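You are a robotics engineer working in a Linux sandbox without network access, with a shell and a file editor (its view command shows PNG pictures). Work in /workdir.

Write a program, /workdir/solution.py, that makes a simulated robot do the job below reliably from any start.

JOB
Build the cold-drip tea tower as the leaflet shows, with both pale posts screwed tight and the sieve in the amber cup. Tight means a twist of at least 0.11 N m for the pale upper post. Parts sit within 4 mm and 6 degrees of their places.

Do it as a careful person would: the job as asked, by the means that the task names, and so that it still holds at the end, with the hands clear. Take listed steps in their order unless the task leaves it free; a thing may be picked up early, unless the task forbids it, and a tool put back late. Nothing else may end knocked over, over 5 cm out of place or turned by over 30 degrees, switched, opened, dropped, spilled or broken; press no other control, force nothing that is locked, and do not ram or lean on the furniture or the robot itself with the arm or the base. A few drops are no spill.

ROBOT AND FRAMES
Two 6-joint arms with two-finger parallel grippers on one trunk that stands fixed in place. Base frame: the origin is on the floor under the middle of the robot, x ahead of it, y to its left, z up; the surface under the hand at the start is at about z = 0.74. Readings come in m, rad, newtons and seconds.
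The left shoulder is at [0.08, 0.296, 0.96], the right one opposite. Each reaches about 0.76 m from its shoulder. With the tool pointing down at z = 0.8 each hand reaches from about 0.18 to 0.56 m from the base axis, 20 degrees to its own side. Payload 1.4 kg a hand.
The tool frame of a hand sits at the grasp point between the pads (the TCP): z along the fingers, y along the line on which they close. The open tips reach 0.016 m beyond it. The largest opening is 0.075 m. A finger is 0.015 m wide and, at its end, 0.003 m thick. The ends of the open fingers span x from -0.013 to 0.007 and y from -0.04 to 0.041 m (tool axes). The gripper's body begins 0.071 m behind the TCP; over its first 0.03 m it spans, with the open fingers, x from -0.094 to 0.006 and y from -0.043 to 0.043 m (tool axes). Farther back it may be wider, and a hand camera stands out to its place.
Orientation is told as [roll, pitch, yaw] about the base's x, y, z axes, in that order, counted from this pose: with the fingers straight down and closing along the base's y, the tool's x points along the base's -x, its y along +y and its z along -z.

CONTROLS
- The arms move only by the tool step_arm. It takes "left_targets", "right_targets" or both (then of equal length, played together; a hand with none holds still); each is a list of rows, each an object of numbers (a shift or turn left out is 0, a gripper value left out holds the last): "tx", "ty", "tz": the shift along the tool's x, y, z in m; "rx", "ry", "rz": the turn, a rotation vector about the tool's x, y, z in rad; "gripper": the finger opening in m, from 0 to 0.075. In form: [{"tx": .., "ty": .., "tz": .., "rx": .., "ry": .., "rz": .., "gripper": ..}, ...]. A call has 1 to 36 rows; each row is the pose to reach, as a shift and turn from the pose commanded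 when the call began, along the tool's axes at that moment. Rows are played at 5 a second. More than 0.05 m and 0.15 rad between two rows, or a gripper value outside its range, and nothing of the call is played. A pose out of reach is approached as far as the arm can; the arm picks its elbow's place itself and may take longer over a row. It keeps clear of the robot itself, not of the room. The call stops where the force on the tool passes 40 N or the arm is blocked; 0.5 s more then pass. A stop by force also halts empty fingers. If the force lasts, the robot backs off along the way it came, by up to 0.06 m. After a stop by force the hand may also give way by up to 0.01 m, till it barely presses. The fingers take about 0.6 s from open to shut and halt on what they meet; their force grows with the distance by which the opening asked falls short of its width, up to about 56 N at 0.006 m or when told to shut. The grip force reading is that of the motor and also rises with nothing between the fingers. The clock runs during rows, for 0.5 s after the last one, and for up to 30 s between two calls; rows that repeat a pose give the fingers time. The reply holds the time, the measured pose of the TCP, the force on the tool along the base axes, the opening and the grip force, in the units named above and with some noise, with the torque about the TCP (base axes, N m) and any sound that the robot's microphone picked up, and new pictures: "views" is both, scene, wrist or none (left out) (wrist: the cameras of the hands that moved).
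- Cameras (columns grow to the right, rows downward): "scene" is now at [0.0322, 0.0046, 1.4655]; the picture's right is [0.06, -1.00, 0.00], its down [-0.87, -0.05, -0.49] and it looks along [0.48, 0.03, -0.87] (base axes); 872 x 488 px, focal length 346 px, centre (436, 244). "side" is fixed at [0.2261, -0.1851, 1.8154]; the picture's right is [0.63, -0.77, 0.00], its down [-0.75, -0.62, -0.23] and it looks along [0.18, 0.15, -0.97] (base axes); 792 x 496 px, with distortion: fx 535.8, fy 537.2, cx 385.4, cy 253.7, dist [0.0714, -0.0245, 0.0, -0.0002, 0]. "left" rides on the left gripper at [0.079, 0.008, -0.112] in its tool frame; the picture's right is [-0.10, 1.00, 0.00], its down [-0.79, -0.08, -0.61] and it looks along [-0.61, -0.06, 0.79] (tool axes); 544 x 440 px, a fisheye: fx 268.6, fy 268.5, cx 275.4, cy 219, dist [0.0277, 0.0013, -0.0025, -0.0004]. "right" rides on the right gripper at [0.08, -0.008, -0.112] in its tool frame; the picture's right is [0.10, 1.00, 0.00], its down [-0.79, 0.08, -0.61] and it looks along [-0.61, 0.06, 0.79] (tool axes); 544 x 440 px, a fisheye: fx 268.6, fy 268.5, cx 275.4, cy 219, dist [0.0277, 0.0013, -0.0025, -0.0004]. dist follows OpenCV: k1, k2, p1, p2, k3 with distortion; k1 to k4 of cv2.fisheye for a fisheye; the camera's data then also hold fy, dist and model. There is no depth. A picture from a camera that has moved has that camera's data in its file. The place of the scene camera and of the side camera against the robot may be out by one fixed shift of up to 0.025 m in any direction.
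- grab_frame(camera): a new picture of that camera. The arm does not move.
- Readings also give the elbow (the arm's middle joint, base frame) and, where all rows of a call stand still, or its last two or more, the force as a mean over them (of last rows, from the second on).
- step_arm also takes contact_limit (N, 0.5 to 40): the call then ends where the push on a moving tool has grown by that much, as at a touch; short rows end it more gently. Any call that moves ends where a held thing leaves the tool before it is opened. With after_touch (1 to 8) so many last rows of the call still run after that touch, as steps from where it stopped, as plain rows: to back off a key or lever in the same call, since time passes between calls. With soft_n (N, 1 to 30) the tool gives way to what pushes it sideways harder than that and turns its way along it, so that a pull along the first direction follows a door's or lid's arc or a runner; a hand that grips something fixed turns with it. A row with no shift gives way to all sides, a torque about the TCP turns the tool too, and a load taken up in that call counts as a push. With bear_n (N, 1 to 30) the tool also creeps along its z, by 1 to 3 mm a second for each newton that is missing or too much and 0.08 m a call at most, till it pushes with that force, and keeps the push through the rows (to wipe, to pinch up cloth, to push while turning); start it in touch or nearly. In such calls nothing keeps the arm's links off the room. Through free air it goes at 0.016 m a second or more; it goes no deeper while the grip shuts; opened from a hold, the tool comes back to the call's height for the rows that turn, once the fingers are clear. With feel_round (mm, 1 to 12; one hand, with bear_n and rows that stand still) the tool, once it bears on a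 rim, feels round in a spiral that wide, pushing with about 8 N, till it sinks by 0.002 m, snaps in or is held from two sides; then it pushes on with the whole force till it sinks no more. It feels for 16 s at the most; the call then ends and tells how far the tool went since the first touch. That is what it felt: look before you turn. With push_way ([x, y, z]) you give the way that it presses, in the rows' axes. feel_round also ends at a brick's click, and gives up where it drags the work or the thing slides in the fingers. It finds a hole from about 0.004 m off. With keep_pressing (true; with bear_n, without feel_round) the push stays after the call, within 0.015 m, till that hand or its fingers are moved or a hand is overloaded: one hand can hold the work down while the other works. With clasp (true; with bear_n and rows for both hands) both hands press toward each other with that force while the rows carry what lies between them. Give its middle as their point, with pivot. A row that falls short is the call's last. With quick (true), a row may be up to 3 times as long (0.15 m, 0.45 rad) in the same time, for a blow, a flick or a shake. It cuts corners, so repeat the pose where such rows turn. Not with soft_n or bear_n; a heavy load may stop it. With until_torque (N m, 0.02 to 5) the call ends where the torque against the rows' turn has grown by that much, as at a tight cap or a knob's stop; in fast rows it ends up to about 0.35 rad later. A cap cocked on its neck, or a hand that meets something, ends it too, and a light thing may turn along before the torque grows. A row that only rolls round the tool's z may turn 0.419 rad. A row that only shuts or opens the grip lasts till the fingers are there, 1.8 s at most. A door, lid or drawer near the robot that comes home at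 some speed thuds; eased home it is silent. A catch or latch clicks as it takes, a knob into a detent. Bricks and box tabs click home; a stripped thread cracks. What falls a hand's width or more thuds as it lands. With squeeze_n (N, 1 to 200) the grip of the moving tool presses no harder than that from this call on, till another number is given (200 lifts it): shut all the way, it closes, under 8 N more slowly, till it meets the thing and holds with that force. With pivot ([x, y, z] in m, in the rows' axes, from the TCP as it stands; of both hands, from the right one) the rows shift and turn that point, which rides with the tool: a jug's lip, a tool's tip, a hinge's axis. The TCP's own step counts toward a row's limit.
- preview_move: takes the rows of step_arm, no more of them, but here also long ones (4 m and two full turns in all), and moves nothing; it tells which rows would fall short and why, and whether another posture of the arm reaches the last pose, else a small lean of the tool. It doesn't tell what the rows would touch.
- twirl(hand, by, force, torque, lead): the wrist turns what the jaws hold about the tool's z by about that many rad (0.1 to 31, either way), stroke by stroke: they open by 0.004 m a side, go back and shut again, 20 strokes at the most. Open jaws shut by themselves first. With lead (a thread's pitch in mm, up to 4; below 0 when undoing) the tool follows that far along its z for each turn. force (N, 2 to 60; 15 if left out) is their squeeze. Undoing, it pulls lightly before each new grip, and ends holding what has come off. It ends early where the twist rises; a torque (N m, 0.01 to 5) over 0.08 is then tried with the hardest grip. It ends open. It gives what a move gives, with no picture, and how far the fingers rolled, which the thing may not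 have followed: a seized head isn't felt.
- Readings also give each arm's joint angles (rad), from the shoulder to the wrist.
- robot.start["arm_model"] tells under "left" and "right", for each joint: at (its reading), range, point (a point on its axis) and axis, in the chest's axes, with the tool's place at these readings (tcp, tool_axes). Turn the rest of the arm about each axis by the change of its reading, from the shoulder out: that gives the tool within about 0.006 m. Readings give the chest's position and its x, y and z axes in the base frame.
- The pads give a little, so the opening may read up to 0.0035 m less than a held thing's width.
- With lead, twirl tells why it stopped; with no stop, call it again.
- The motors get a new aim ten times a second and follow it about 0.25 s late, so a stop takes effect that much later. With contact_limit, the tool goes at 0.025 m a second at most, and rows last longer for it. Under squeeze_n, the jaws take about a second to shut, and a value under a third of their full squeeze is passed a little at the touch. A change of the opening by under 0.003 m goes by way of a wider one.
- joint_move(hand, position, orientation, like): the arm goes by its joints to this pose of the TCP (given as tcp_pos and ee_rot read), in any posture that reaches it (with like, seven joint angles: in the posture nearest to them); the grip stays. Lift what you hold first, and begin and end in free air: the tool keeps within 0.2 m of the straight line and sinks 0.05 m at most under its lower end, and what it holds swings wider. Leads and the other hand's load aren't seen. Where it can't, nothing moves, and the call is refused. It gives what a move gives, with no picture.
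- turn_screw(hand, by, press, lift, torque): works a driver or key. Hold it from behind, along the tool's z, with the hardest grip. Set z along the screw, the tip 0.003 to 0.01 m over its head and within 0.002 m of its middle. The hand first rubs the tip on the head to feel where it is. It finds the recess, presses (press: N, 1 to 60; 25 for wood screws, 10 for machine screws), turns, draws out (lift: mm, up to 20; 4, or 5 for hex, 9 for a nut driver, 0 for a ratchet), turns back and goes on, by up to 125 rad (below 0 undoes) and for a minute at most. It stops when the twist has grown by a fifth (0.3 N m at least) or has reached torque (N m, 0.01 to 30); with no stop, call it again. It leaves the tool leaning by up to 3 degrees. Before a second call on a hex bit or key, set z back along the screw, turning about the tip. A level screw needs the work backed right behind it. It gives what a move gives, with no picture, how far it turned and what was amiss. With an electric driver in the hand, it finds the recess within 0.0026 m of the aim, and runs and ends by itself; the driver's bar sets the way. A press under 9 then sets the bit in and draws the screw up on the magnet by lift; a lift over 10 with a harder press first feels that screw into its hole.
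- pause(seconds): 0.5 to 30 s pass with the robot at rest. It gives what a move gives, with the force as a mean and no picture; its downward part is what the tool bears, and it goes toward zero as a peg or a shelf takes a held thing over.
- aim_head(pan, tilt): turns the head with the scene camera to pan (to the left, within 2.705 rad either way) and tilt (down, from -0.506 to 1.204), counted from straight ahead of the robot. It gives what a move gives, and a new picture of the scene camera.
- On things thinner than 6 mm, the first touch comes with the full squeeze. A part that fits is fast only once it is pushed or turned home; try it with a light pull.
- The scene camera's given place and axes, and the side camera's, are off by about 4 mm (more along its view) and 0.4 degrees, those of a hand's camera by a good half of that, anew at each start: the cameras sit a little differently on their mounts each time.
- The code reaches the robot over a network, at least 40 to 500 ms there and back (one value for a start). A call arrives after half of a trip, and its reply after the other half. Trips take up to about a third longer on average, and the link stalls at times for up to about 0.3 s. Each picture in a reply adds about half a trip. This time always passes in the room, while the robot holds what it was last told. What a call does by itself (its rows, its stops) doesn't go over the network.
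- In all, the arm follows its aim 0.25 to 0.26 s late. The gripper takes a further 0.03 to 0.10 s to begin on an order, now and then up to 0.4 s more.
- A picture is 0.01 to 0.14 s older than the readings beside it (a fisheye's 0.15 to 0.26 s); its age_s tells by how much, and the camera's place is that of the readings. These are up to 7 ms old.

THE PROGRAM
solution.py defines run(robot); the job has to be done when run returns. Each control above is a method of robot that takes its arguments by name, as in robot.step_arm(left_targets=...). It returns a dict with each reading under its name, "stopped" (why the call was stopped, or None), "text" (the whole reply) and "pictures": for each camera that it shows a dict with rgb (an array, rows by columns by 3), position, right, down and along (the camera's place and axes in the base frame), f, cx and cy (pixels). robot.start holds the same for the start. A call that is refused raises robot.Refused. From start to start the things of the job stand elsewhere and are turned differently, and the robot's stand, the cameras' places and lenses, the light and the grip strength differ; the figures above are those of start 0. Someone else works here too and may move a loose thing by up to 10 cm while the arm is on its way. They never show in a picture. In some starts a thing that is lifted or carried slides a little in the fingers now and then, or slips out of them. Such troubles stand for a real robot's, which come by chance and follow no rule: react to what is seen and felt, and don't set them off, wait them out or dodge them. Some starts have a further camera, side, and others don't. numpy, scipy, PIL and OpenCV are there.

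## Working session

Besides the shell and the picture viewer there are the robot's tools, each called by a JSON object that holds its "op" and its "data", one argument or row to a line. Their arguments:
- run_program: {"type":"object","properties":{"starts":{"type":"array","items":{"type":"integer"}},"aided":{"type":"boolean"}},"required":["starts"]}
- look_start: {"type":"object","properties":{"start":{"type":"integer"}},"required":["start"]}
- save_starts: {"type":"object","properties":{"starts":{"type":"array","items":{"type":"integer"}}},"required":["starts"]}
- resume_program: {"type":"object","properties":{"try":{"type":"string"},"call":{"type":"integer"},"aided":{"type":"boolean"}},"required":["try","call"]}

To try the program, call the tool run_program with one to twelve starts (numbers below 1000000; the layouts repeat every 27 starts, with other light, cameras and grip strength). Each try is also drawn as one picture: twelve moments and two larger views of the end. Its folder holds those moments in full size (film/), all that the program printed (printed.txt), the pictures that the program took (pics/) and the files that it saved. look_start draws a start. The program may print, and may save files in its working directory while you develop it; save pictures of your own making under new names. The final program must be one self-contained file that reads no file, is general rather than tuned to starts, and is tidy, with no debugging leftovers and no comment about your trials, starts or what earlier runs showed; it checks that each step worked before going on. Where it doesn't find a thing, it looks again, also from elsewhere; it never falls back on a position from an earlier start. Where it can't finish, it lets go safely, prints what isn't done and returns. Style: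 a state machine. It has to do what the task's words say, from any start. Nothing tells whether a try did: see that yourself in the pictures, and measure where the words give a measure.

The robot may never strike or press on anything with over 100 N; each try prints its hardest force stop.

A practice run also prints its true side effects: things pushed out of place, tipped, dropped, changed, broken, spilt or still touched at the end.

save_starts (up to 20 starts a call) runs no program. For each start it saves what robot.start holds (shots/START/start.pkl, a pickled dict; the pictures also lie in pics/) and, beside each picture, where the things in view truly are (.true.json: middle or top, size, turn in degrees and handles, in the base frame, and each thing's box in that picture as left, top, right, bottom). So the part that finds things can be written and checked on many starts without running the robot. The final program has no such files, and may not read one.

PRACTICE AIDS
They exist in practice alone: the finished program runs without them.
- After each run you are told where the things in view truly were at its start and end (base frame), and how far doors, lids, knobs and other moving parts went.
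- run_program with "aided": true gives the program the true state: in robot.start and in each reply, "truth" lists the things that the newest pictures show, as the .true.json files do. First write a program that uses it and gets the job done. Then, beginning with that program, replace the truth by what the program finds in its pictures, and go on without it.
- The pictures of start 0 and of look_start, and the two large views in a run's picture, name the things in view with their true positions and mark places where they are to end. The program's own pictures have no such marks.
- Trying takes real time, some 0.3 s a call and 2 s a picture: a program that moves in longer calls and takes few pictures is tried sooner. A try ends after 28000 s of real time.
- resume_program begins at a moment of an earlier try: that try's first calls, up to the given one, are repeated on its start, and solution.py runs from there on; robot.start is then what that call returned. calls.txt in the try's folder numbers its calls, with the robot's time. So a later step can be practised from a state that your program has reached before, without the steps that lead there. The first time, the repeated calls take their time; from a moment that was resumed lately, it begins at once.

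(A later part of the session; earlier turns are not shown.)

View /workdir/tmp/leaf0.png

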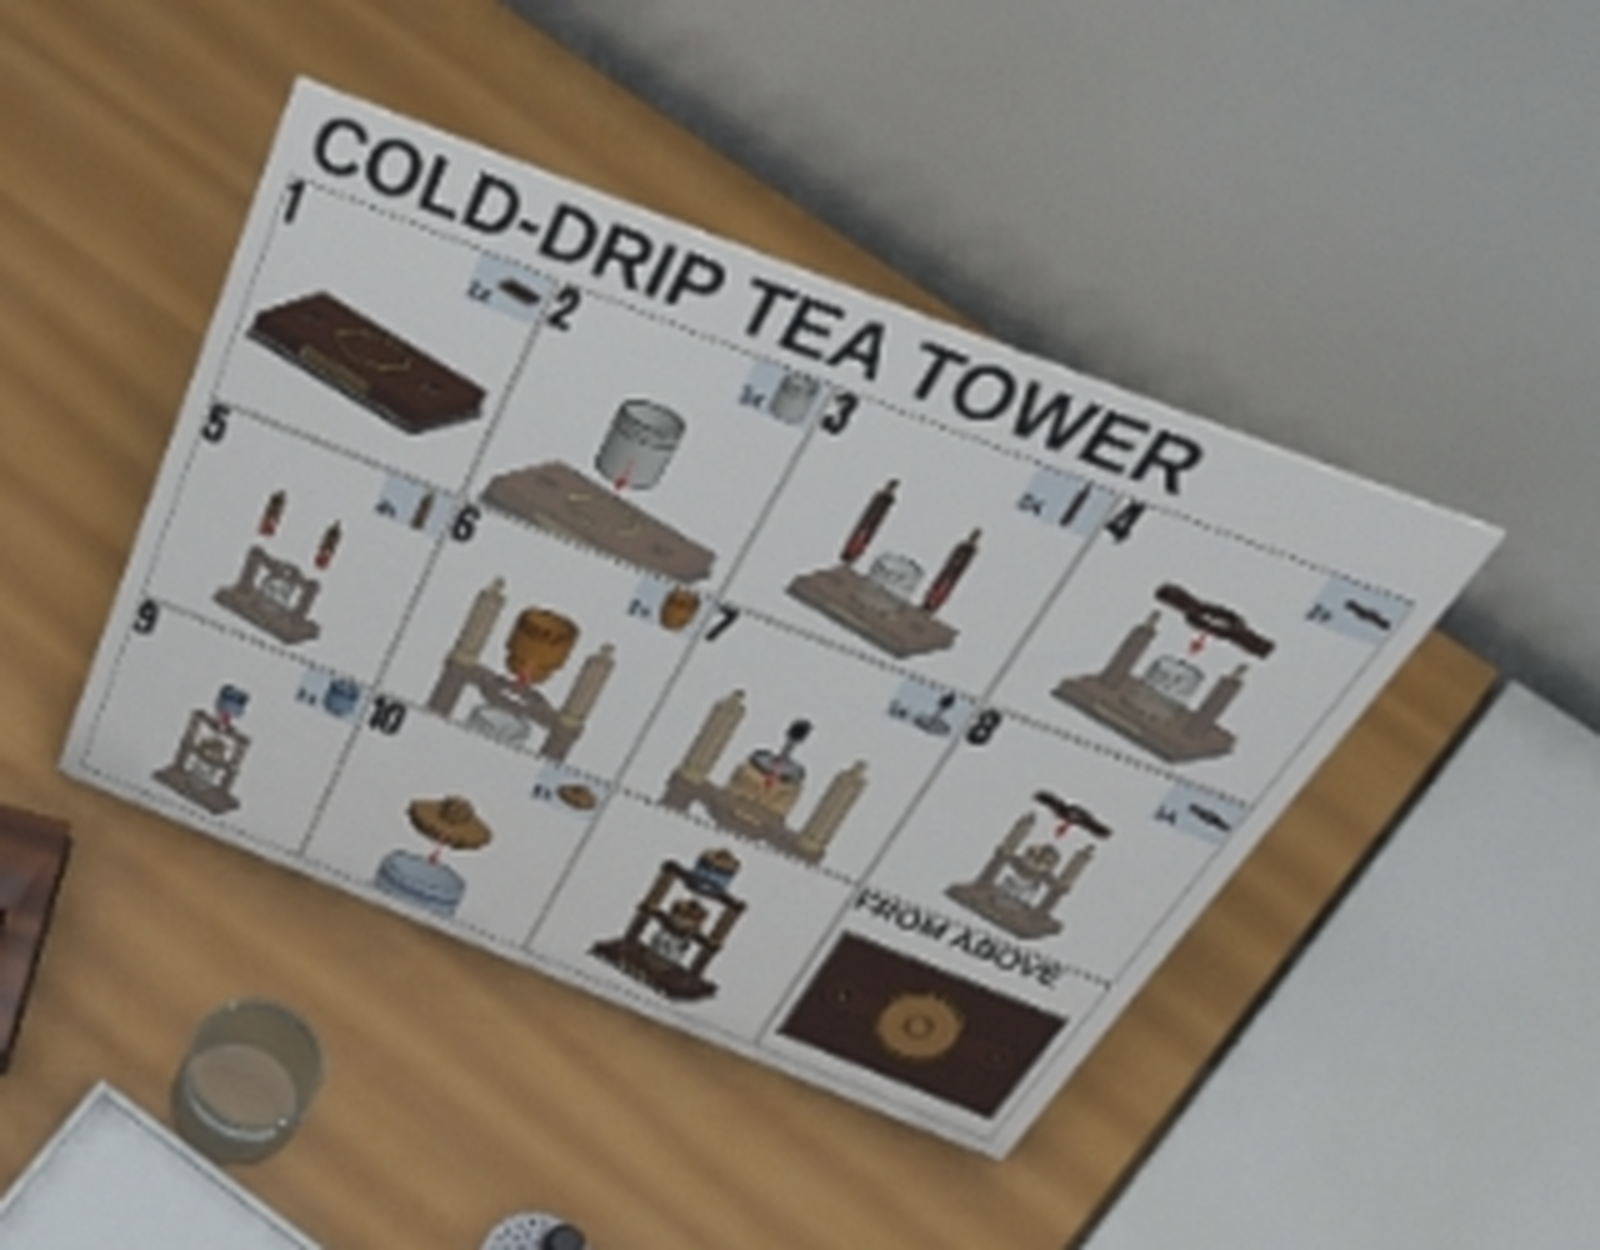

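View /workdir/tmp/sc0.png

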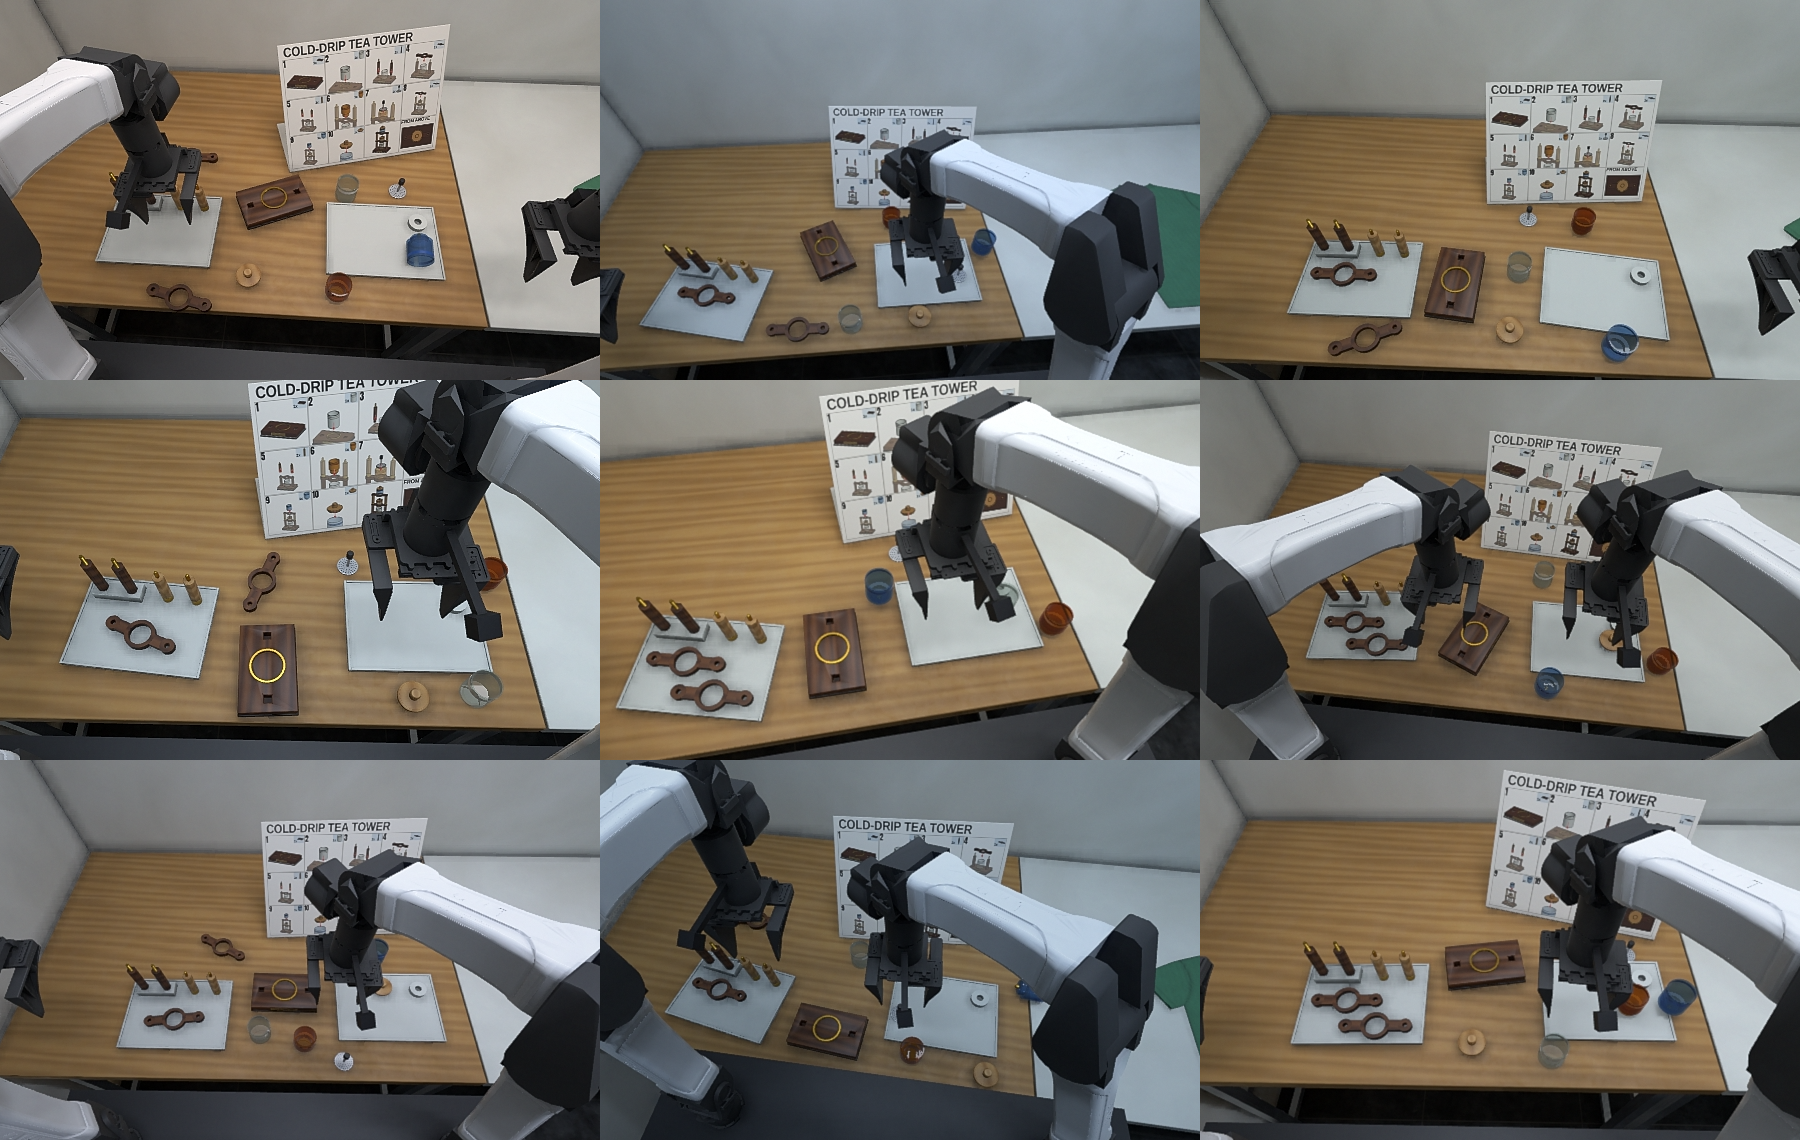

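```bash
cd /workdir; cat > tab.py <<'E'
import json,glob,sys
for s in range(27):
    T={}
    for f in glob.glob(f'shots/{s}/pics/*.true.json'):
        d=json.load(open(f))
        for t in d['things']:
            T[(t['name'],tuple(t['centre']))]=t
    print('start',s, len(T))
    print('   '+' | '.join(f"{t['name'].split()[-1] if 'post' not in t['name'] else t['name'][:4]} {t['centre'][0]:.3f},{t['centre'][1]:.3f},{t['centre'][2]:.3f} y{t['yaw']:.0f}"+(f" T{t['tilt']}" if t['tilt'] else '') for k,t in sorted(T.items())))
E
python3 tab.py
```

```text
start 0 14
   cup 0.321,-0.096,0.770 y-152 | flask 0.433,-0.284,0.776 y86 T90 | dark 0.531,0.367,0.811 y-90 | dark 0.531,0.427,0.811 y-90 | beaker 0.595,-0.122,0.769 y115 | board 0.466,-0.208,0.750 y-90 | pale 0.531,0.237,0.795 y90 | pale 0.531,0.297,0.795 y90 | post 0.466,0.332,0.753 y-90 | sieve 0.617,-0.259,0.765 y74 | plinth 0.559,0.062,0.755 y113 | lid 0.351,0.105,0.754 y-153 | yoke 0.290,0.253,0.746 y-103 | yoke 0.701,0.307,0.746 y91
start 1 14
   cup 0.640,-0.079,0.770 y-12 | flask 0.522,-0.327,0.776 y-167 | dark 0.501,0.434,0.811 y-103 | dark 0.515,0.492,0.811 y-103 | beaker 0.330,0.045,0.769 y70 | board 0.466,-0.158,0.750 y-90 | pale 0.472,0.307,0.795 y77 | pale 0.485,0.366,0.795 y77 | post 0.430,0.414,0.753 y-103 | sieve 0.444,-0.245,0.773 y74 | plinth 0.556,0.113,0.755 y23 | lid 0.335,-0.125,0.754 y73 | yoke 0.324,0.177,0.746 y88 | yoke 0.431,0.421,0.754 y78
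start 2 14
   cup 0.627,-0.198,0.770 y14 | flask 0.311,-0.230,0.776 y30 | dark 0.531,0.367,0.811 y-90 | dark 0.531,0.427,0.811 y-90 | beaker 0.490,-0.038,0.769 y168 | board 0.451,-0.227,0.750 y-97 | pale 0.531,0.237,0.795 y90 | pale 0.531,0.297,0.795 y90 | post 0.466,0.332,0.753 y-90 | sieve 0.656,-0.066,0.765 y5 | plinth 0.453,0.105,0.755 y-6 | lid 0.347,-0.017,0.754 y-136 | yoke 0.318,0.283,0.746 y-67 | yoke 0.466,0.367,0.754 y-90
start 3 14
   cup 0.518,-0.415,0.770 y-105 | flask 0.537,-0.329,0.776 y-80 | dark 0.474,0.310,0.811 y-95 | dark 0.479,0.369,0.811 y-95 | beaker 0.277,-0.353,0.769 y-7 | board 0.416,-0.258,0.750 y-90 | pale 0.461,0.180,0.795 y85 | pale 0.467,0.240,0.795 y85 | post 0.406,0.281,0.753 y-95 | sieve 0.558,-0.134,0.765 y-15 | plinth 0.315,0.029,0.755 y3 | lid 0.268,-0.238,0.754 y-1 | yoke 0.379,0.280,0.754 y67 | yoke 0.513,0.049,0.746 y-21
start 4 14
   cup 0.359,-0.422,0.770 y155 | flask 0.485,-0.085,0.776 y86 | dark 0.455,0.291,0.811 y-105 | dark 0.470,0.349,0.811 y-105 | beaker 0.416,-0.329,0.777 y-39 | board 0.416,-0.258,0.750 y-90 | pale 0.423,0.165,0.795 y75 | pale 0.438,0.223,0.795 y75 | post 0.384,0.273,0.753 y-105 | sieve 0.599,-0.148,0.765 y25 | plinth 0.370,0.025,0.755 y0 | lid 0.587,-0.236,0.754 y125 | yoke 0.315,0.255,0.754 y-105 | yoke 0.392,0.307,0.754 y-105
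start 5 14
   cup 0.361,-0.375,0.770 y177 | flask 0.277,-0.111,0.776 y175 | dark 0.461,0.449,0.811 y-85 | dark 0.466,0.389,0.811 y-85 | beaker 0.591,-0.097,0.769 y30 | board 0.416,-0.208,0.750 y-90 | pale 0.472,0.320,0.795 y95 | pale 0.477,0.260,0.795 y95 | post 0.404,0.349,0.753 y-85 | sieve 0.600,-0.277,0.765 y-172 | plinth 0.393,0.070,0.755 y-24 | lid 0.415,-0.270,0.762 y-115 | yoke 0.345,0.309,0.754 y-85 | yoke 0.401,0.384,0.754 y-85
start 6 14
   cup 0.305,-0.035,0.770 y75 | flask 0.561,-0.234,0.776 y-26 | dark 0.452,0.330,0.811 y-90 | dark 0.453,0.390,0.811 y-90 | beaker 0.332,0.076,0.769 y-149 | board 0.416,-0.258,0.750 y-90 | pale 0.452,0.200,0.795 y90 | pale 0.452,0.260,0.795 y90 | post 0.387,0.296,0.753 y-90 | sieve 0.263,-0.132,0.765 y90 | plinth 0.449,0.016,0.755 y-91 | lid 0.470,-0.247,0.762 y-78 | yoke 0.365,0.299,0.754 y96 | yoke 0.604,0.203,0.746 y60
start 7 15
   cup 0.246,-0.034,0.770 y-159 | flask 0.454,-0.313,0.768 y-4 T90 | dark 0.415,0.468,0.811 y-100 | dark 0.425,0.527,0.811 y-100 | beaker 0.497,0.130,0.769 y69 | board 0.372,-0.103,0.750 y-92 | pale 0.392,0.340,0.795 y80 | pale 0.402,0.399,0.795 y80 | post 0.345,0.445,0.753 y-100 | sieve 0.347,0.005,0.773 y67 | leaflet 0.676,0.003,0.873 y-86 | plinth 0.278,0.173,0.755 y85 | lid 0.223,-0.209,0.754 y-165 | yoke 0.351,0.479,0.754 y-100 | yoke 0.593,0.459,0.746 y-85
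start 8 14
   cup 0.440,-0.303,0.778 y-82 | flask 0.440,-0.389,0.787 y-26 | dark 0.511,0.362,0.811 y-89 | dark 0.513,0.302,0.811 y-89 | beaker 0.329,-0.134,0.769 y-13 | board 0.466,-0.258,0.750 y-90 | pale 0.514,0.232,0.795 y91 | pale 0.515,0.172,0.795 y91 | post 0.448,0.266,0.753 y-89 | sieve 0.589,-0.326,0.765 y-82 | plinth 0.549,0.006,0.755 y98 | lid 0.356,0.027,0.754 y8 | yoke 0.387,0.229,0.754 y-89 | yoke 0.448,0.301,0.754 y-89
start 9 14
   cup 0.329,-0.209,0.770 y-23 | flask 0.605,-0.247,0.776 y-173 | dark 0.490,0.388,0.811 y-84 | dark 0.496,0.328,0.811 y-84 | beaker 0.538,-0.433,0.769 y76 | board 0.466,-0.258,0.750 y-90 | pale 0.504,0.259,0.795 y96 | pale 0.510,0.199,0.795 y96 | post 0.435,0.287,0.753 y-84 | sieve 0.608,-0.054,0.765 y-124 | plinth 0.454,-0.004,0.755 y47 | lid 0.451,-0.297,0.762 y-136 | yoke 0.377,0.246,0.754 y-84 | yoke 0.637,0.291,0.746 y-117
start 10 14
   cup 0.390,-0.394,0.778 y-93 | flask 0.575,-0.144,0.771 y-26 T50 | dark 0.524,0.274,0.811 y-94 | dark 0.529,0.334,0.811 y-94 | beaker 0.626,-0.318,0.769 y-119 | board 0.466,-0.308,0.750 y-90 | pale 0.514,0.144,0.795 y86 | pale 0.519,0.204,0.795 y86 | post 0.456,0.244,0.753 y-94 | sieve 0.404,-0.326,0.773 y7 | plinth 0.554,-0.019,0.755 y107 | lid 0.325,-0.229,0.754 y32 | yoke 0.375,-0.078,0.746 y174 | yoke 0.412,0.215,0.754 y95
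start 11 14
   cup 0.325,-0.138,0.770 y107 | flask 0.469,-0.215,0.784 y-53 | dark 0.500,0.272,0.811 y-97 | dark 0.507,0.331,0.811 y-97 | beaker 0.311,-0.262,0.769 y158 | board 0.466,-0.308,0.750 y-90 | pale 0.483,0.143,0.795 y83 | pale 0.491,0.202,0.795 y83 | post 0.431,0.245,0.753 y-97 | sieve 0.552,-0.483,0.765 y-179 | plinth 0.468,-0.022,0.755 y-83 | lid 0.636,-0.250,0.754 y2 | yoke 0.625,-0.058,0.746 y68 | yoke 0.721,0.168,0.746 y47
start 12 14
   cup 0.587,-0.146,0.770 y176 | flask 0.434,-0.277,0.784 y-4 | dark 0.481,0.417,0.811 y-90 | dark 0.481,0.477,0.811 y-90 | beaker 0.484,-0.092,0.777 y-172 | board 0.416,-0.158,0.750 y-90 | pale 0.481,0.287,0.795 y90 | pale 0.481,0.347,0.795 y90 | post 0.416,0.382,0.753 y-90 | sieve 0.590,-0.284,0.765 y146 | plinth 0.474,0.085,0.755 y-152 | lid 0.348,-0.187,0.762 y14 | yoke 0.281,0.405,0.746 y-101 | yoke 0.399,0.415,0.754 y-113
start 13 14
   cup 0.341,0.084,0.770 y-150 | flask 0.277,-0.027,0.776 y-66 | dark 0.481,0.467,0.811 y-90 | dark 0.481,0.527,0.811 y-90 | beaker 0.470,-0.088,0.777 y84 | board 0.408,-0.113,0.750 y-86 | pale 0.481,0.337,0.795 y90 | pale 0.481,0.397,0.795 y90 | post 0.416,0.432,0.753 y-90 | sieve 0.276,0.227,0.765 y10 | plinth 0.493,0.188,0.755 y-13 | lid 0.348,-0.200,0.762 y-20 | yoke 0.354,0.397,0.754 y-90 | yoke 0.535,0.683,0.746 y-179
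start 14 14
   cup 0.568,0.022,0.770 y44 | flask 0.402,-0.420,0.769 y1 T90 | dark 0.455,0.390,0.811 y-100 | dark 0.466,0.449,0.811 y-100 | beaker 0.287,-0.020,0.769 y41 | board 0.416,-0.208,0.750 y-90 | pale 0.433,0.262,0.795 y80 | pale 0.443,0.321,0.795 y80 | post 0.385,0.367,0.753 y-100 | sieve 0.485,-0.371,0.765 y-150 | plinth 0.347,0.115,0.755 y2 | lid 0.542,-0.115,0.756 y102 T5 | yoke 0.391,0.401,0.754 y-100 | yoke 0.657,0.198,0.746 y-104
start 15 15
   cup 0.514,-0.232,0.770 y-125 | flask 0.205,-0.115,0.768 y86 T90 | dark 0.431,0.267,0.811 y-90 | dark 0.431,0.327,0.811 y-90 | beaker 0.262,-0.369,0.777 y-77 | board 0.308,-0.313,0.750 y-81 | pale 0.431,0.137,0.795 y90 | pale 0.431,0.197,0.795 y90 | post 0.366,0.232,0.753 y-90 | sieve 0.523,-0.450,0.765 y68 | leaflet 0.687,-0.212,0.873 y-86 | plinth 0.427,-0.036,0.755 y-67 | lid 0.367,-0.469,0.756 y-88 T5 | yoke 0.191,0.177,0.746 y108 | yoke 0.366,0.267,0.754 y-90
start 16 15
   cup 0.511,-0.289,0.770 y-97 | flask 0.453,-0.187,0.784 y-156 | dark 0.431,0.317,0.811 y-90 | dark 0.431,0.377,0.811 y-90 | beaker 0.330,-0.421,0.769 y65 | board 0.366,-0.258,0.750 y-90 | pale 0.431,0.187,0.795 y90 | pale 0.431,0.247,0.795 y90 | post 0.366,0.282,0.753 y-90 | sieve 0.222,-0.123,0.765 y-19 | leaflet 0.686,-0.193,0.873 y-95 | plinth 0.360,0.017,0.755 y-59 | lid 0.342,-0.290,0.762 y-5 | yoke 0.304,0.247,0.754 y-90 | yoke 0.459,0.556,0.746 y5
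start 17 14
   cup 0.275,-0.136,0.770 y-54 | flask 0.463,-0.176,0.784 y137 | dark 0.447,0.313,0.811 y-93 | dark 0.450,0.373,0.811 y-93 | beaker 0.583,-0.057,0.769 y52 | board 0.416,-0.258,0.750 y-90 | pale 0.440,0.183,0.795 y87 | pale 0.443,0.243,0.795 y87 | post 0.380,0.282,0.753 y-93 | sieve 0.571,-0.212,0.765 y54 | plinth 0.438,-0.006,0.755 y-83 | lid 0.472,-0.431,0.754 y150 | yoke 0.267,0.017,0.746 y139 | yoke 0.382,0.317,0.754 y-93
start 18 14
   cup 0.675,0.098,0.770 y113 | flask 0.463,-0.337,0.784 y108 | dark 0.531,0.267,0.811 y-90 | dark 0.531,0.327,0.811 y-90 | beaker 0.595,-0.454,0.769 y-174 | board 0.414,-0.315,0.750 y-77 | pale 0.531,0.137,0.795 y90 | pale 0.531,0.197,0.795 y90 | post 0.466,0.232,0.753 y-90 | sieve 0.558,-0.071,0.765 y-21 | plinth 0.388,-0.063,0.755 y168 | lid 0.638,-0.303,0.754 y-44 | yoke 0.328,0.262,0.746 y102 | yoke 0.463,0.191,0.754 y93
start 19 14
   cup 0.438,-0.104,0.778 y-107 | flask 0.338,-0.170,0.776 y120 | dark 0.581,0.467,0.811 y-90 | dark 0.581,0.527,0.811 y-90 | beaker 0.399,0.072,0.769 y-167 | board 0.482,-0.120,0.750 y-95 | pale 0.581,0.337,0.795 y90 | pale 0.581,0.397,0.795 y90 | post 0.516,0.432,0.753 y-90 | sieve 0.650,-0.045,0.765 y-64 | plinth 0.563,0.171,0.755 y-66 | lid 0.461,-0.206,0.762 y73 | yoke 0.371,0.267,0.746 y112 | yoke 0.516,0.467,0.754 y-90
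start 20 14
   cup 0.468,-0.269,0.778 y101 | flask 0.550,-0.165,0.784 y101 | dark 0.560,0.369,0.811 y-86 | dark 0.564,0.309,0.811 y-86 | beaker 0.383,0.022,0.769 y-158 | board 0.501,-0.249,0.750 y-96 | pale 0.569,0.239,0.795 y94 | pale 0.573,0.179,0.795 y94 | post 0.501,0.270,0.753 y-86 | sieve 0.657,-0.198,0.765 y55 | plinth 0.578,0.009,0.755 y79 | lid 0.453,-0.347,0.762 y-174 | yoke 0.441,0.336,0.756 y-165 T1 | yoke 0.503,0.455,0.746 y0
start 21 14
   cup 0.205,-0.042,0.770 y-110 | flask 0.517,-0.249,0.776 y-38 | dark 0.366,0.437,0.811 y-82 | dark 0.374,0.377,0.811 y-82 | beaker 0.230,0.036,0.769 y89 | board 0.366,-0.208,0.750 y-90 | pale 0.384,0.308,0.795 y98 | pale 0.392,0.249,0.795 y98 | post 0.315,0.334,0.753 y-82 | sieve 0.350,-0.132,0.773 y115 | plinth 0.410,0.069,0.755 y100 | lid 0.204,-0.220,0.754 y112 | yoke 0.310,0.369,0.754 y-82 | yoke 0.616,0.422,0.746 y-90
start 22 15
   cup 0.418,-0.303,0.778 y78 | flask 0.534,-0.085,0.784 y83 | dark 0.498,0.341,0.811 y-100 | dark 0.509,0.400,0.811 y-100 | beaker 0.624,-0.071,0.769 y94 | board 0.466,-0.208,0.750 y-90 | pale 0.477,0.213,0.795 y80 | pale 0.487,0.272,0.795 y80 | post 0.428,0.317,0.753 y-100 | sieve 0.320,-0.267,0.765 y-66 | leaflet 0.779,-0.144,0.873 y-91 | plinth 0.410,0.030,0.755 y174 | lid 0.627,-0.236,0.754 y180 | yoke 0.405,0.369,0.754 y125 | yoke 0.626,0.311,0.746 y74
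start 23 14
   cup 0.707,0.020,0.770 y-37 | flask 0.661,-0.240,0.776 y71 | dark 0.546,0.318,0.811 y-100 | dark 0.556,0.377,0.811 y-100 | beaker 0.550,-0.438,0.769 y14 | board 0.516,-0.258,0.750 y-90 | pale 0.524,0.189,0.795 y80 | pale 0.534,0.249,0.795 y80 | post 0.476,0.294,0.753 y-100 | sieve 0.350,-0.154,0.765 y131 | plinth 0.431,0.021,0.755 y-49 | lid 0.447,-0.330,0.762 y-163 | yoke 0.409,0.270,0.754 y-100 | yoke 0.482,0.329,0.754 y-100
start 24 14
   cup 0.419,-0.264,0.778 y157 | flask 0.521,-0.436,0.768 y104 T90 | dark 0.481,0.367,0.811 y-90 | dark 0.481,0.427,0.811 y-90 | beaker 0.268,-0.102,0.769 y-138 | board 0.467,-0.227,0.750 y-84 | pale 0.481,0.237,0.795 y90 | pale 0.481,0.297,0.795 y90 | post 0.416,0.332,0.753 y-90 | sieve 0.429,-0.124,0.773 y60 | plinth 0.441,0.065,0.755 y-49 | lid 0.273,0.074,0.754 y86 | yoke 0.259,0.306,0.746 y-102 | yoke 0.464,0.509,0.746 y5
start 25 14
   cup 0.571,-0.077,0.770 y-136 | flask 0.268,-0.123,0.776 y131 | dark 0.450,0.542,0.811 y-85 | dark 0.455,0.482,0.811 y-85 | beaker 0.396,-0.031,0.777 y149 | board 0.416,-0.108,0.750 y-90 | pale 0.462,0.412,0.795 y95 | pale 0.468,0.353,0.795 y95 | post 0.394,0.441,0.753 y-85 | sieve 0.341,0.108,0.765 y-63 | plinth 0.492,0.154,0.755 y-18 | lid 0.263,-0.021,0.754 y-28 | yoke 0.288,0.237,0.746 y142 | yoke 0.362,0.407,0.754 y-94
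start 26 14
   cup 0.539,-0.023,0.770 y-89 | flask 0.395,-0.446,0.776 y155 | dark 0.411,0.341,0.811 y-90 | dark 0.411,0.401,0.811 y-90 | beaker 0.201,-0.055,0.769 y-74 | board 0.342,-0.282,0.750 y-90 | pale 0.410,0.211,0.795 y90 | pale 0.410,0.271,0.795 y90 | post 0.346,0.306,0.753 y-90 | sieve 0.506,-0.119,0.765 y-108 | plinth 0.258,0.052,0.755 y-180 | lid 0.301,-0.086,0.754 y-44 | yoke 0.283,0.271,0.754 y-90 | yoke 0.454,0.103,0.746 y175
```

View /workdir/tmp/sc1.png

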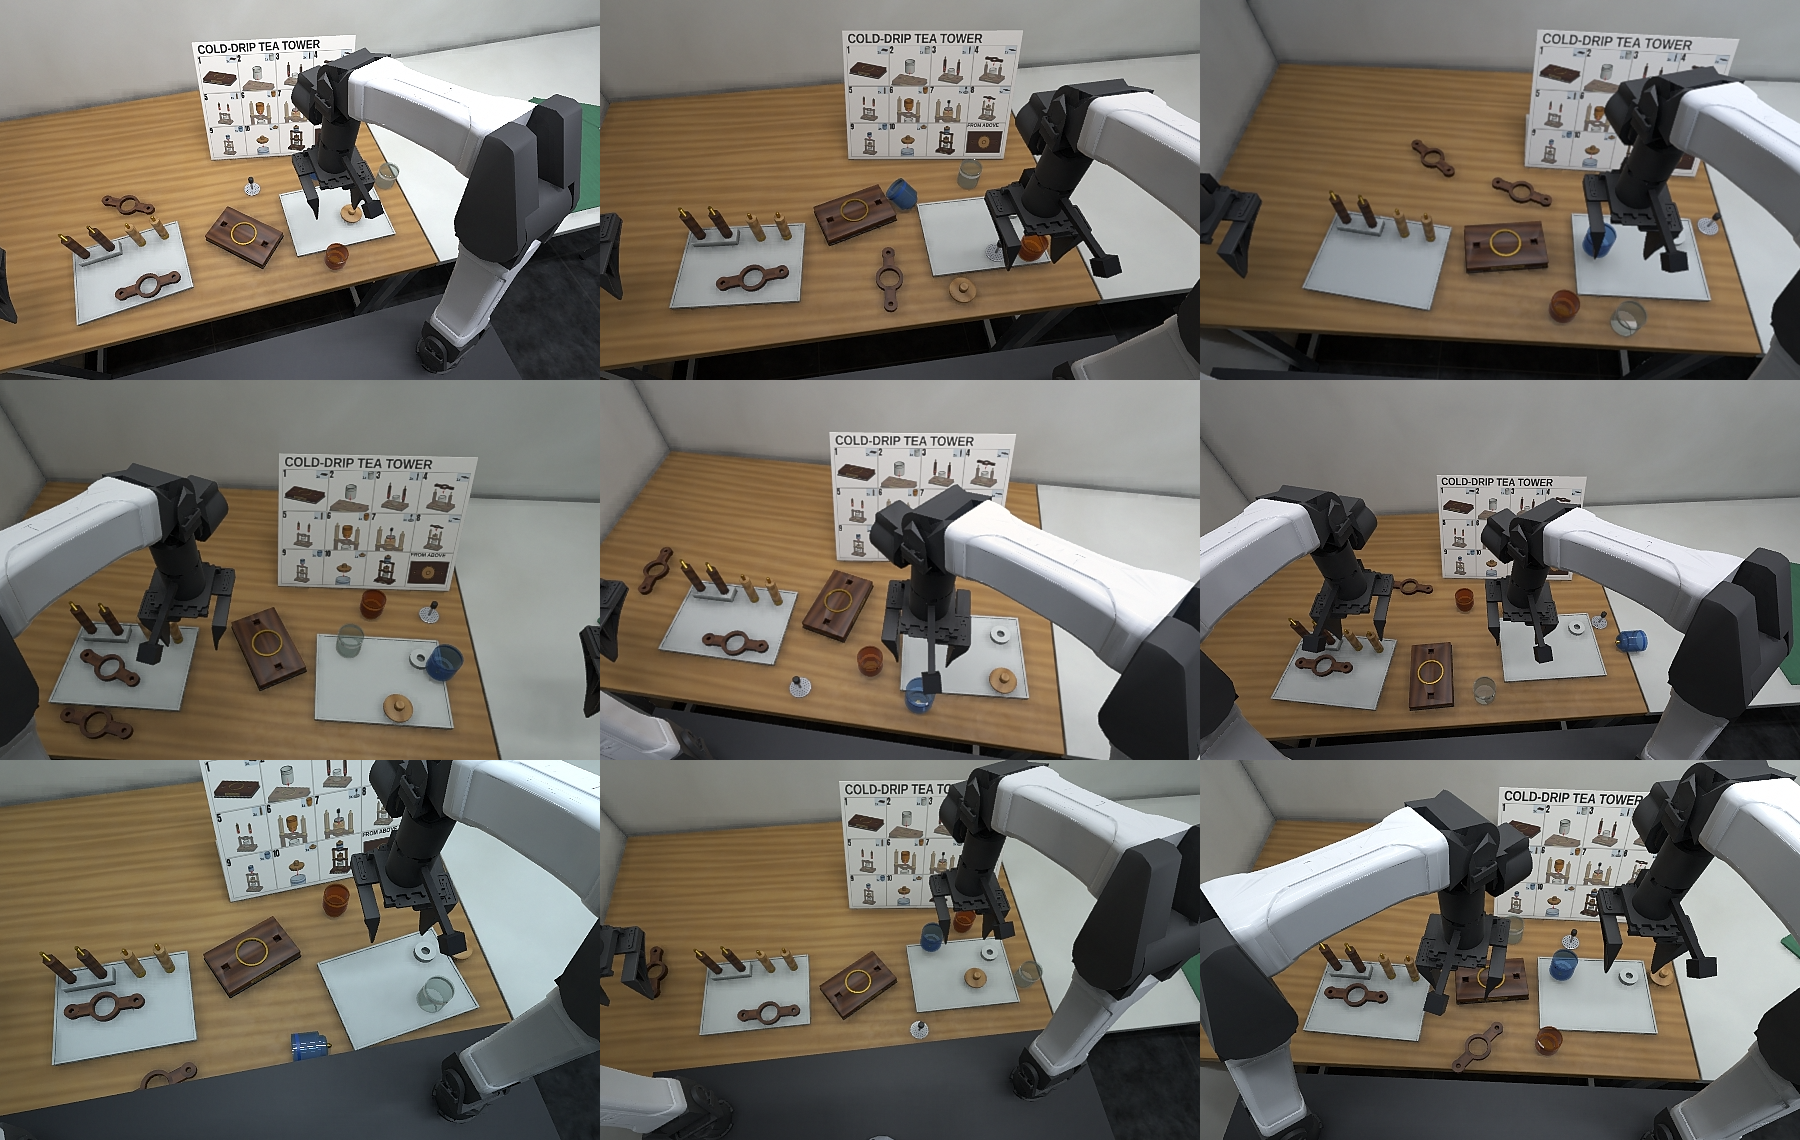

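View /workdir/tmp/sc2.png

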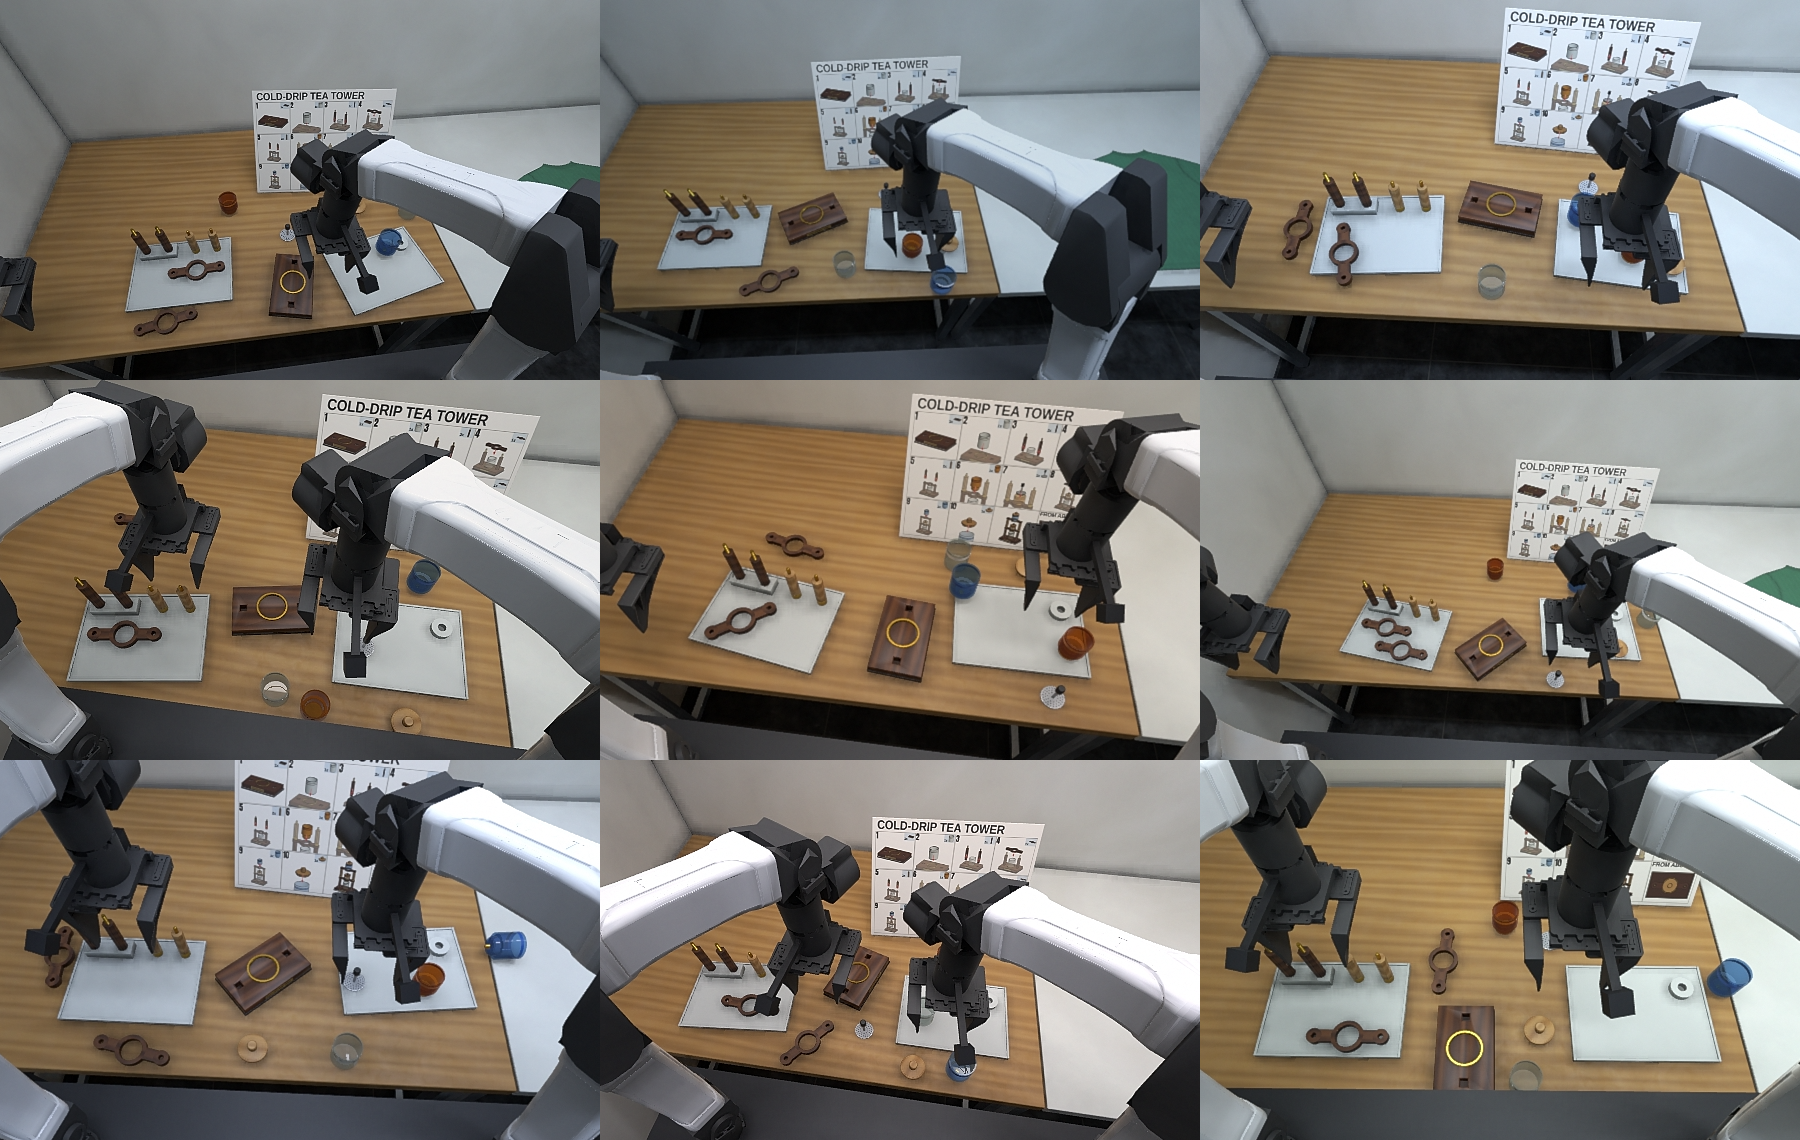

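{"op": "look_start", "data": {
  "start": 2
}}

```text
time_s: 0.0
left_tcp_pos: [0.2389, 0.4856, 1.0267]
left_ee_rot: [0.009, -0.002, 0.011]
left_wrist_force: [0.4, -0.5, -0.4]
left_ft_torque: [-0.01, 0.0, 0.0]
left_finger_gap: 0.0748
left_grip_force: 0.1
left_joint angles: [-0.693, 0.077, 0.0, 1.559, 1.499, 1.576, -0.681]
left_elbow: [0.089, 0.3261, 1.2211]
right_tcp_pos: [0.2761, -0.4328, 0.9632]
right_ee_rot: [-0.002, 0.013, -0.007]
right_wrist_force: [0.0, -0.5, 0.7]
right_ft_torque: [0.02, -0.03, 0.0]
right_finger_gap: 0.0749
right_grip_force: 0.0
right_joint angles: [-0.469, 0.087, 0.0, 1.803, 1.26, 1.578, -0.463]
right_elbow: [0.0991, -0.3195, 1.2233]
chest position: [-0.0, 0.0, 0.96]
chest axes: [[1.0, 0.0004, 0.0], [-0.0004, 1.0, 0.0], [0.0, 0.0, 1.0]]
head pan, tilt: [0.045, 0.949]
pictures: runs/003_start2/pics/000_scene.png, runs/003_start2/pics/000_right.png, runs/003_start2/pics/000_left.png, runs/003_start2/pics/000_side.png
```

```bash
cd /workdir; python3 -c "
import pickle,numpy as np
for s in range(27):
    d=pickle.load(open(f'shots/{s}/start.pkl','rb'))
    p=d['pictures']
    print(s,d['left_tcp_pos'],d['right_tcp_pos'],d['chest position'],d['head pan, tilt'],p['scene']['position'],p['scene']['f'],p['scene']['rgb'].shape,p['left']['f'],p['left']['rgb'].shape,p['left'].get('model'),p['scene'].get('model'),list(p), p['side']['position'] if 'side' in p else '')
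"
```

```text
0 [0.3597, 0.2281, 0.9663] [0.2838, -0.4209, 0.9642] [0.0, -0.0001, 0.96] [0.058, 1.063] [0.0322 0.0046 1.4655] 345.8 (488, 872, 3) 268.6 (440, 544, 3) fisheye None ['scene', 'right', 'left', 'side'] [ 0.2261 -0.1851  1.8154]
1 [0.2454, 0.4767, 0.965] [0.3172, -0.1088, 0.9665] [0.0001, -0.0001, 0.9599] [-0.07, 0.946] [ 0.0421 -0.0061  1.4754] 306.4 (488, 872, 3) 268.6 (440, 544, 3) fisheye None ['scene', 'right', 'left', 'side'] [ 0.2558 -0.1243  1.7926]
2 [0.2389, 0.4856, 1.0267] [0.2761, -0.4328, 0.9632] [-0.0, 0.0, 0.96] [0.045, 0.949] [0.0419 0.004  1.475 ] 362.7 (488, 872, 3) 268.6 (440, 544, 3) fisheye None ['scene', 'right', 'left', 'side'] [0.2186 0.0168 1.8292]
3 [0.2833, 0.4232, 0.9641] [0.2915, -0.164, 1.0275] [-0.0, 0.0001, 0.96] [0.019, 1.098] [0.0292 0.0015 1.4629] 403.0 (488, 872, 3) 268.6 (440, 544, 3) fisheye None ['scene', 'right', 'left', 'side'] [0.1771 0.034  1.8201]
4 [0.283, 0.4229, 0.9639] [0.2967, -0.1578, 0.9891] [0.0002, 0.0, 0.9598] [-0.161, 1.056] [ 0.032  -0.0126  1.4662] 401.8 (488, 872, 3) 268.6 (440, 544, 3) fisheye None ['scene', 'right', 'left', 'side'] [ 0.2013 -0.1001  1.8344]
5 [0.3155, 0.1161, 0.9658] [0.2983, -0.1509, 0.9902] [-0.0001, -0.0001, 0.96] [0.103, 1.075] [0.0308 0.0079 1.4646] 317.8 (488, 872, 3) 268.6 (440, 544, 3) fisheye None ['scene', 'right', 'left', 'side'] [ 0.5181 -0.0166  1.828 ]
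6 [0.257, 0.4674, 1.0093] [0.3182, -0.0981, 0.9667] [0.0002, 0.0001, 0.9599] [0.014, 1.091] [2.9800e-02 1.1000e-03 1.4635e+00] 302.2 (488, 872, 3) 268.6 (440, 544, 3) fisheye None ['scene', 'right', 'left', 'side'] [ 0.1765 -0.0197  1.8257]
7 [0.303, 0.2549, 1.0259] [0.273, 0.003, 0.9671] [0.0, -0.0002, 0.9601] [0.134, 1.115] [0.0269 0.0099 1.4616] 313.2 (488, 872, 3) 268.6 (440, 544, 3) fisheye None ['scene', 'right', 'left', 'side'] [ 0.6506 -0.0642  1.8007]
8 [0.2609, 0.4573, 0.9646] [0.3076, -0.131, 0.9663] [-0.0, 0.0, 0.9601] [0.014, 1.049] [3.3600e-02 1.2000e-03 1.4667e+00] 384.9 (488, 872, 3) 268.6 (440, 544, 3) fisheye None ['scene', 'right', 'left', 'side'] [ 0.1829 -0.1249  1.7813]
9 [0.2763, 0.4316, 0.9648] [0.3497, -0.1878, 0.9662] [-0.0, -0.0, 0.9602] [-0.248, 1.093] [ 0.0274 -0.0186  1.4633] 313.9 (488, 872, 3) 268.6 (440, 544, 3) fisheye None ['scene', 'right', 'left', 'side'] [0.2011 0.4172 2.0999]
10 [0.3005, 0.3893, 0.9634] [0.2703, -0.2887, 0.9657] [-0.0001, -0.0001, 0.9599] [-0.133, 1.026] [ 0.035  -0.0108  1.4686] 364.8 (488, 872, 3) 268.6 (440, 544, 3) fisheye None ['scene', 'right', 'left', 'side'] [0.2581 0.1158 1.8074]
11 [0.2853, 0.4188, 0.9609] [0.3444, -0.1922, 0.9651] [-0.0001, 0.0, 0.96] [0.058, 1.044] [0.0339 0.0047 1.4671] 384.4 (488, 872, 3) 268.6 (440, 544, 3) fisheye None ['scene', 'right', 'left', 'side'] [0.0496 0.173  2.1217]
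12 [0.3509, 0.1842, 0.9661] [0.2769, -0.4386, 0.9652] [-0.0001, -0.0001, 0.96] [0.065, 0.979] [0.0395 0.0055 1.4725] 379.6 (488, 872, 3) 268.6 (440, 544, 3) fisheye None ['scene', 'right', 'left', 'side'] [-0.1009  0.2551  2.0974]
13 [0.2013, 0.5178, 0.9655] [0.2735, -0.0176, 0.9664] [-0.0002, 0.0001, 0.96] [0.145, 1.023] [0.0351 0.0119 1.4688] 361.1 (488, 872, 3) 268.6 (440, 544, 3) fisheye None ['scene', 'right', 'left', 'side'] [0.5361 0.3385 1.8857]
14 [0.3348, 0.2131, 0.9861] [0.3195, -0.0998, 0.9663] [0.0001, 0.0, 0.9599] [-0.056, 1.004] [ 0.0374 -0.0047  1.4704] 294.4 (488, 872, 3) 268.6 (440, 544, 3) fisheye None ['scene', 'right', 'left', 'side'] [0.5069 0.2456 2.1735]
15 [0.2973, 0.3948, 0.9608] [0.303, -0.2564, 0.9659] [0.0, 0.0, 0.9601] [-0.188, 1.168] [ 0.0215 -0.0128  1.4579] 385.5 (488, 872, 3) 268.6 (440, 544, 3) fisheye None ['scene', 'right', 'left', 'side'] [ 0.063  -0.1528  1.852 ]
16 [0.2814, 0.4275, 0.9632] [0.3393, -0.2029, 0.9663] [0.0, 0.0001, 0.9598] [-0.11, 1.201] [ 0.0191 -0.0071  1.4557] 294.5 (488, 872, 3) 268.6 (440, 544, 3) fisheye None ['scene', 'right', 'left', 'side'] [ 0.4087 -0.2991  1.8304]
17 [0.2732, 0.0345, 0.9993] [0.3212, -0.2308, 1.0155] [-0.0001, -0.0, 0.96] [0.044, 1.107] [0.0283 0.0032 1.4623] 332.3 (488, 872, 3) 268.6 (440, 544, 3) fisheye None ['scene', 'right', 'left', 'side'] [0.6487 0.0054 1.7856]
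18 [0.2656, 0.4568, 0.965] [0.3096, -0.1253, 0.9667] [-0.0001, 0.0, 0.9601] [-0.122, 0.979] [ 0.0389 -0.0105  1.4724] 301.5 (488, 872, 3) 268.6 (440, 544, 3) fisheye None ['scene', 'right', 'left', 'side'] [0.0991 0.0111 1.8372]
19 [0.2393, 0.4868, 0.9652] [0.3237, -0.0888, 0.9661] [-0.0, 0.0, 0.96] [-0.038, 1.03] [ 0.0353 -0.0031  1.4683] 302.5 (488, 872, 3) 268.6 (440, 544, 3) fisheye None ['scene', 'right', 'left', 'side'] [ 0.6576 -0.1702  2.1455]
20 [0.2756, 0.4407, 0.9648] [0.2993, -0.1481, 0.9662] [-0.0002, -0.0001, 0.9602] [0.056, 1.014] [0.0366 0.0045 1.4695] 390.6 (488, 872, 3) 268.6 (440, 544, 3) fisheye None ['scene', 'right', 'left', 'side'] [ 0.3232 -0.0545  1.8131]
21 [0.336, 0.2115, 0.9661] [0.2687, -0.0599, 0.9865] [-0.0, 0.0, 0.96] [0.133, 1.122] [0.0264 0.0097 1.4611] 367.6 (488, 872, 3) 268.6 (440, 544, 3) fisheye None ['scene', 'right', 'left', 'side'] [0.1289 0.3771 1.8262]
22 [0.2679, 0.4515, 0.9647] [0.3745, -0.1947, 0.9662] [-0.0, 0.0001, 0.96] [0.126, 1.042] [0.0335 0.0101 1.4672] 397.5 (488, 872, 3) 268.6 (440, 544, 3) fisheye None ['scene', 'right', 'left', 'side'] [0.0796 0.0115 1.7361]
23 [0.2582, 0.4603, 0.9651] [0.2995, -0.1485, 0.966] [-0.0001, -0.0, 0.96] [0.056, 0.998] [0.0377 0.0047 1.4708] 293.4 (488, 872, 3) 268.6 (440, 544, 3) fisheye None ['scene', 'right', 'left', 'side'] [ 0.1328 -0.065   1.8087]
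24 [0.3203, 0.2348, 1.0221] [0.3153, -0.1142, 0.966] [0.0001, -0.0001, 0.96] [0.045, 1.112] [0.028  0.0033 1.4619] 395.1 (488, 872, 3) 268.6 (440, 544, 3) fisheye None ['scene', 'right', 'left', 'side'] [ 0.3186 -0.123   2.2578]
25 [0.2878, 0.1709, 0.9961] [0.2681, -0.0586, 0.9662] [-0.0001, -0.0, 0.96] [0.143, 1.051] [0.0326 0.0113 1.4665] 319.1 (488, 872, 3) 268.6 (440, 544, 3) fisheye None ['scene', 'right', 'left', 'side'] [0.1361 0.0623 1.8462]
26 [0.3145, 0.2431, 0.9867] [0.2605, -0.089, 1.0248] [0.0001, 0.0002, 0.96] [0.009, 1.134] [2.5700e-02 6.0000e-04 1.4601e+00] 398.0 (488, 872, 3) 268.6 (440, 544, 3) fisheye None ['scene', 'right', 'left', 'side'] [ 0.1304 -0.1785  1.799 ]
```

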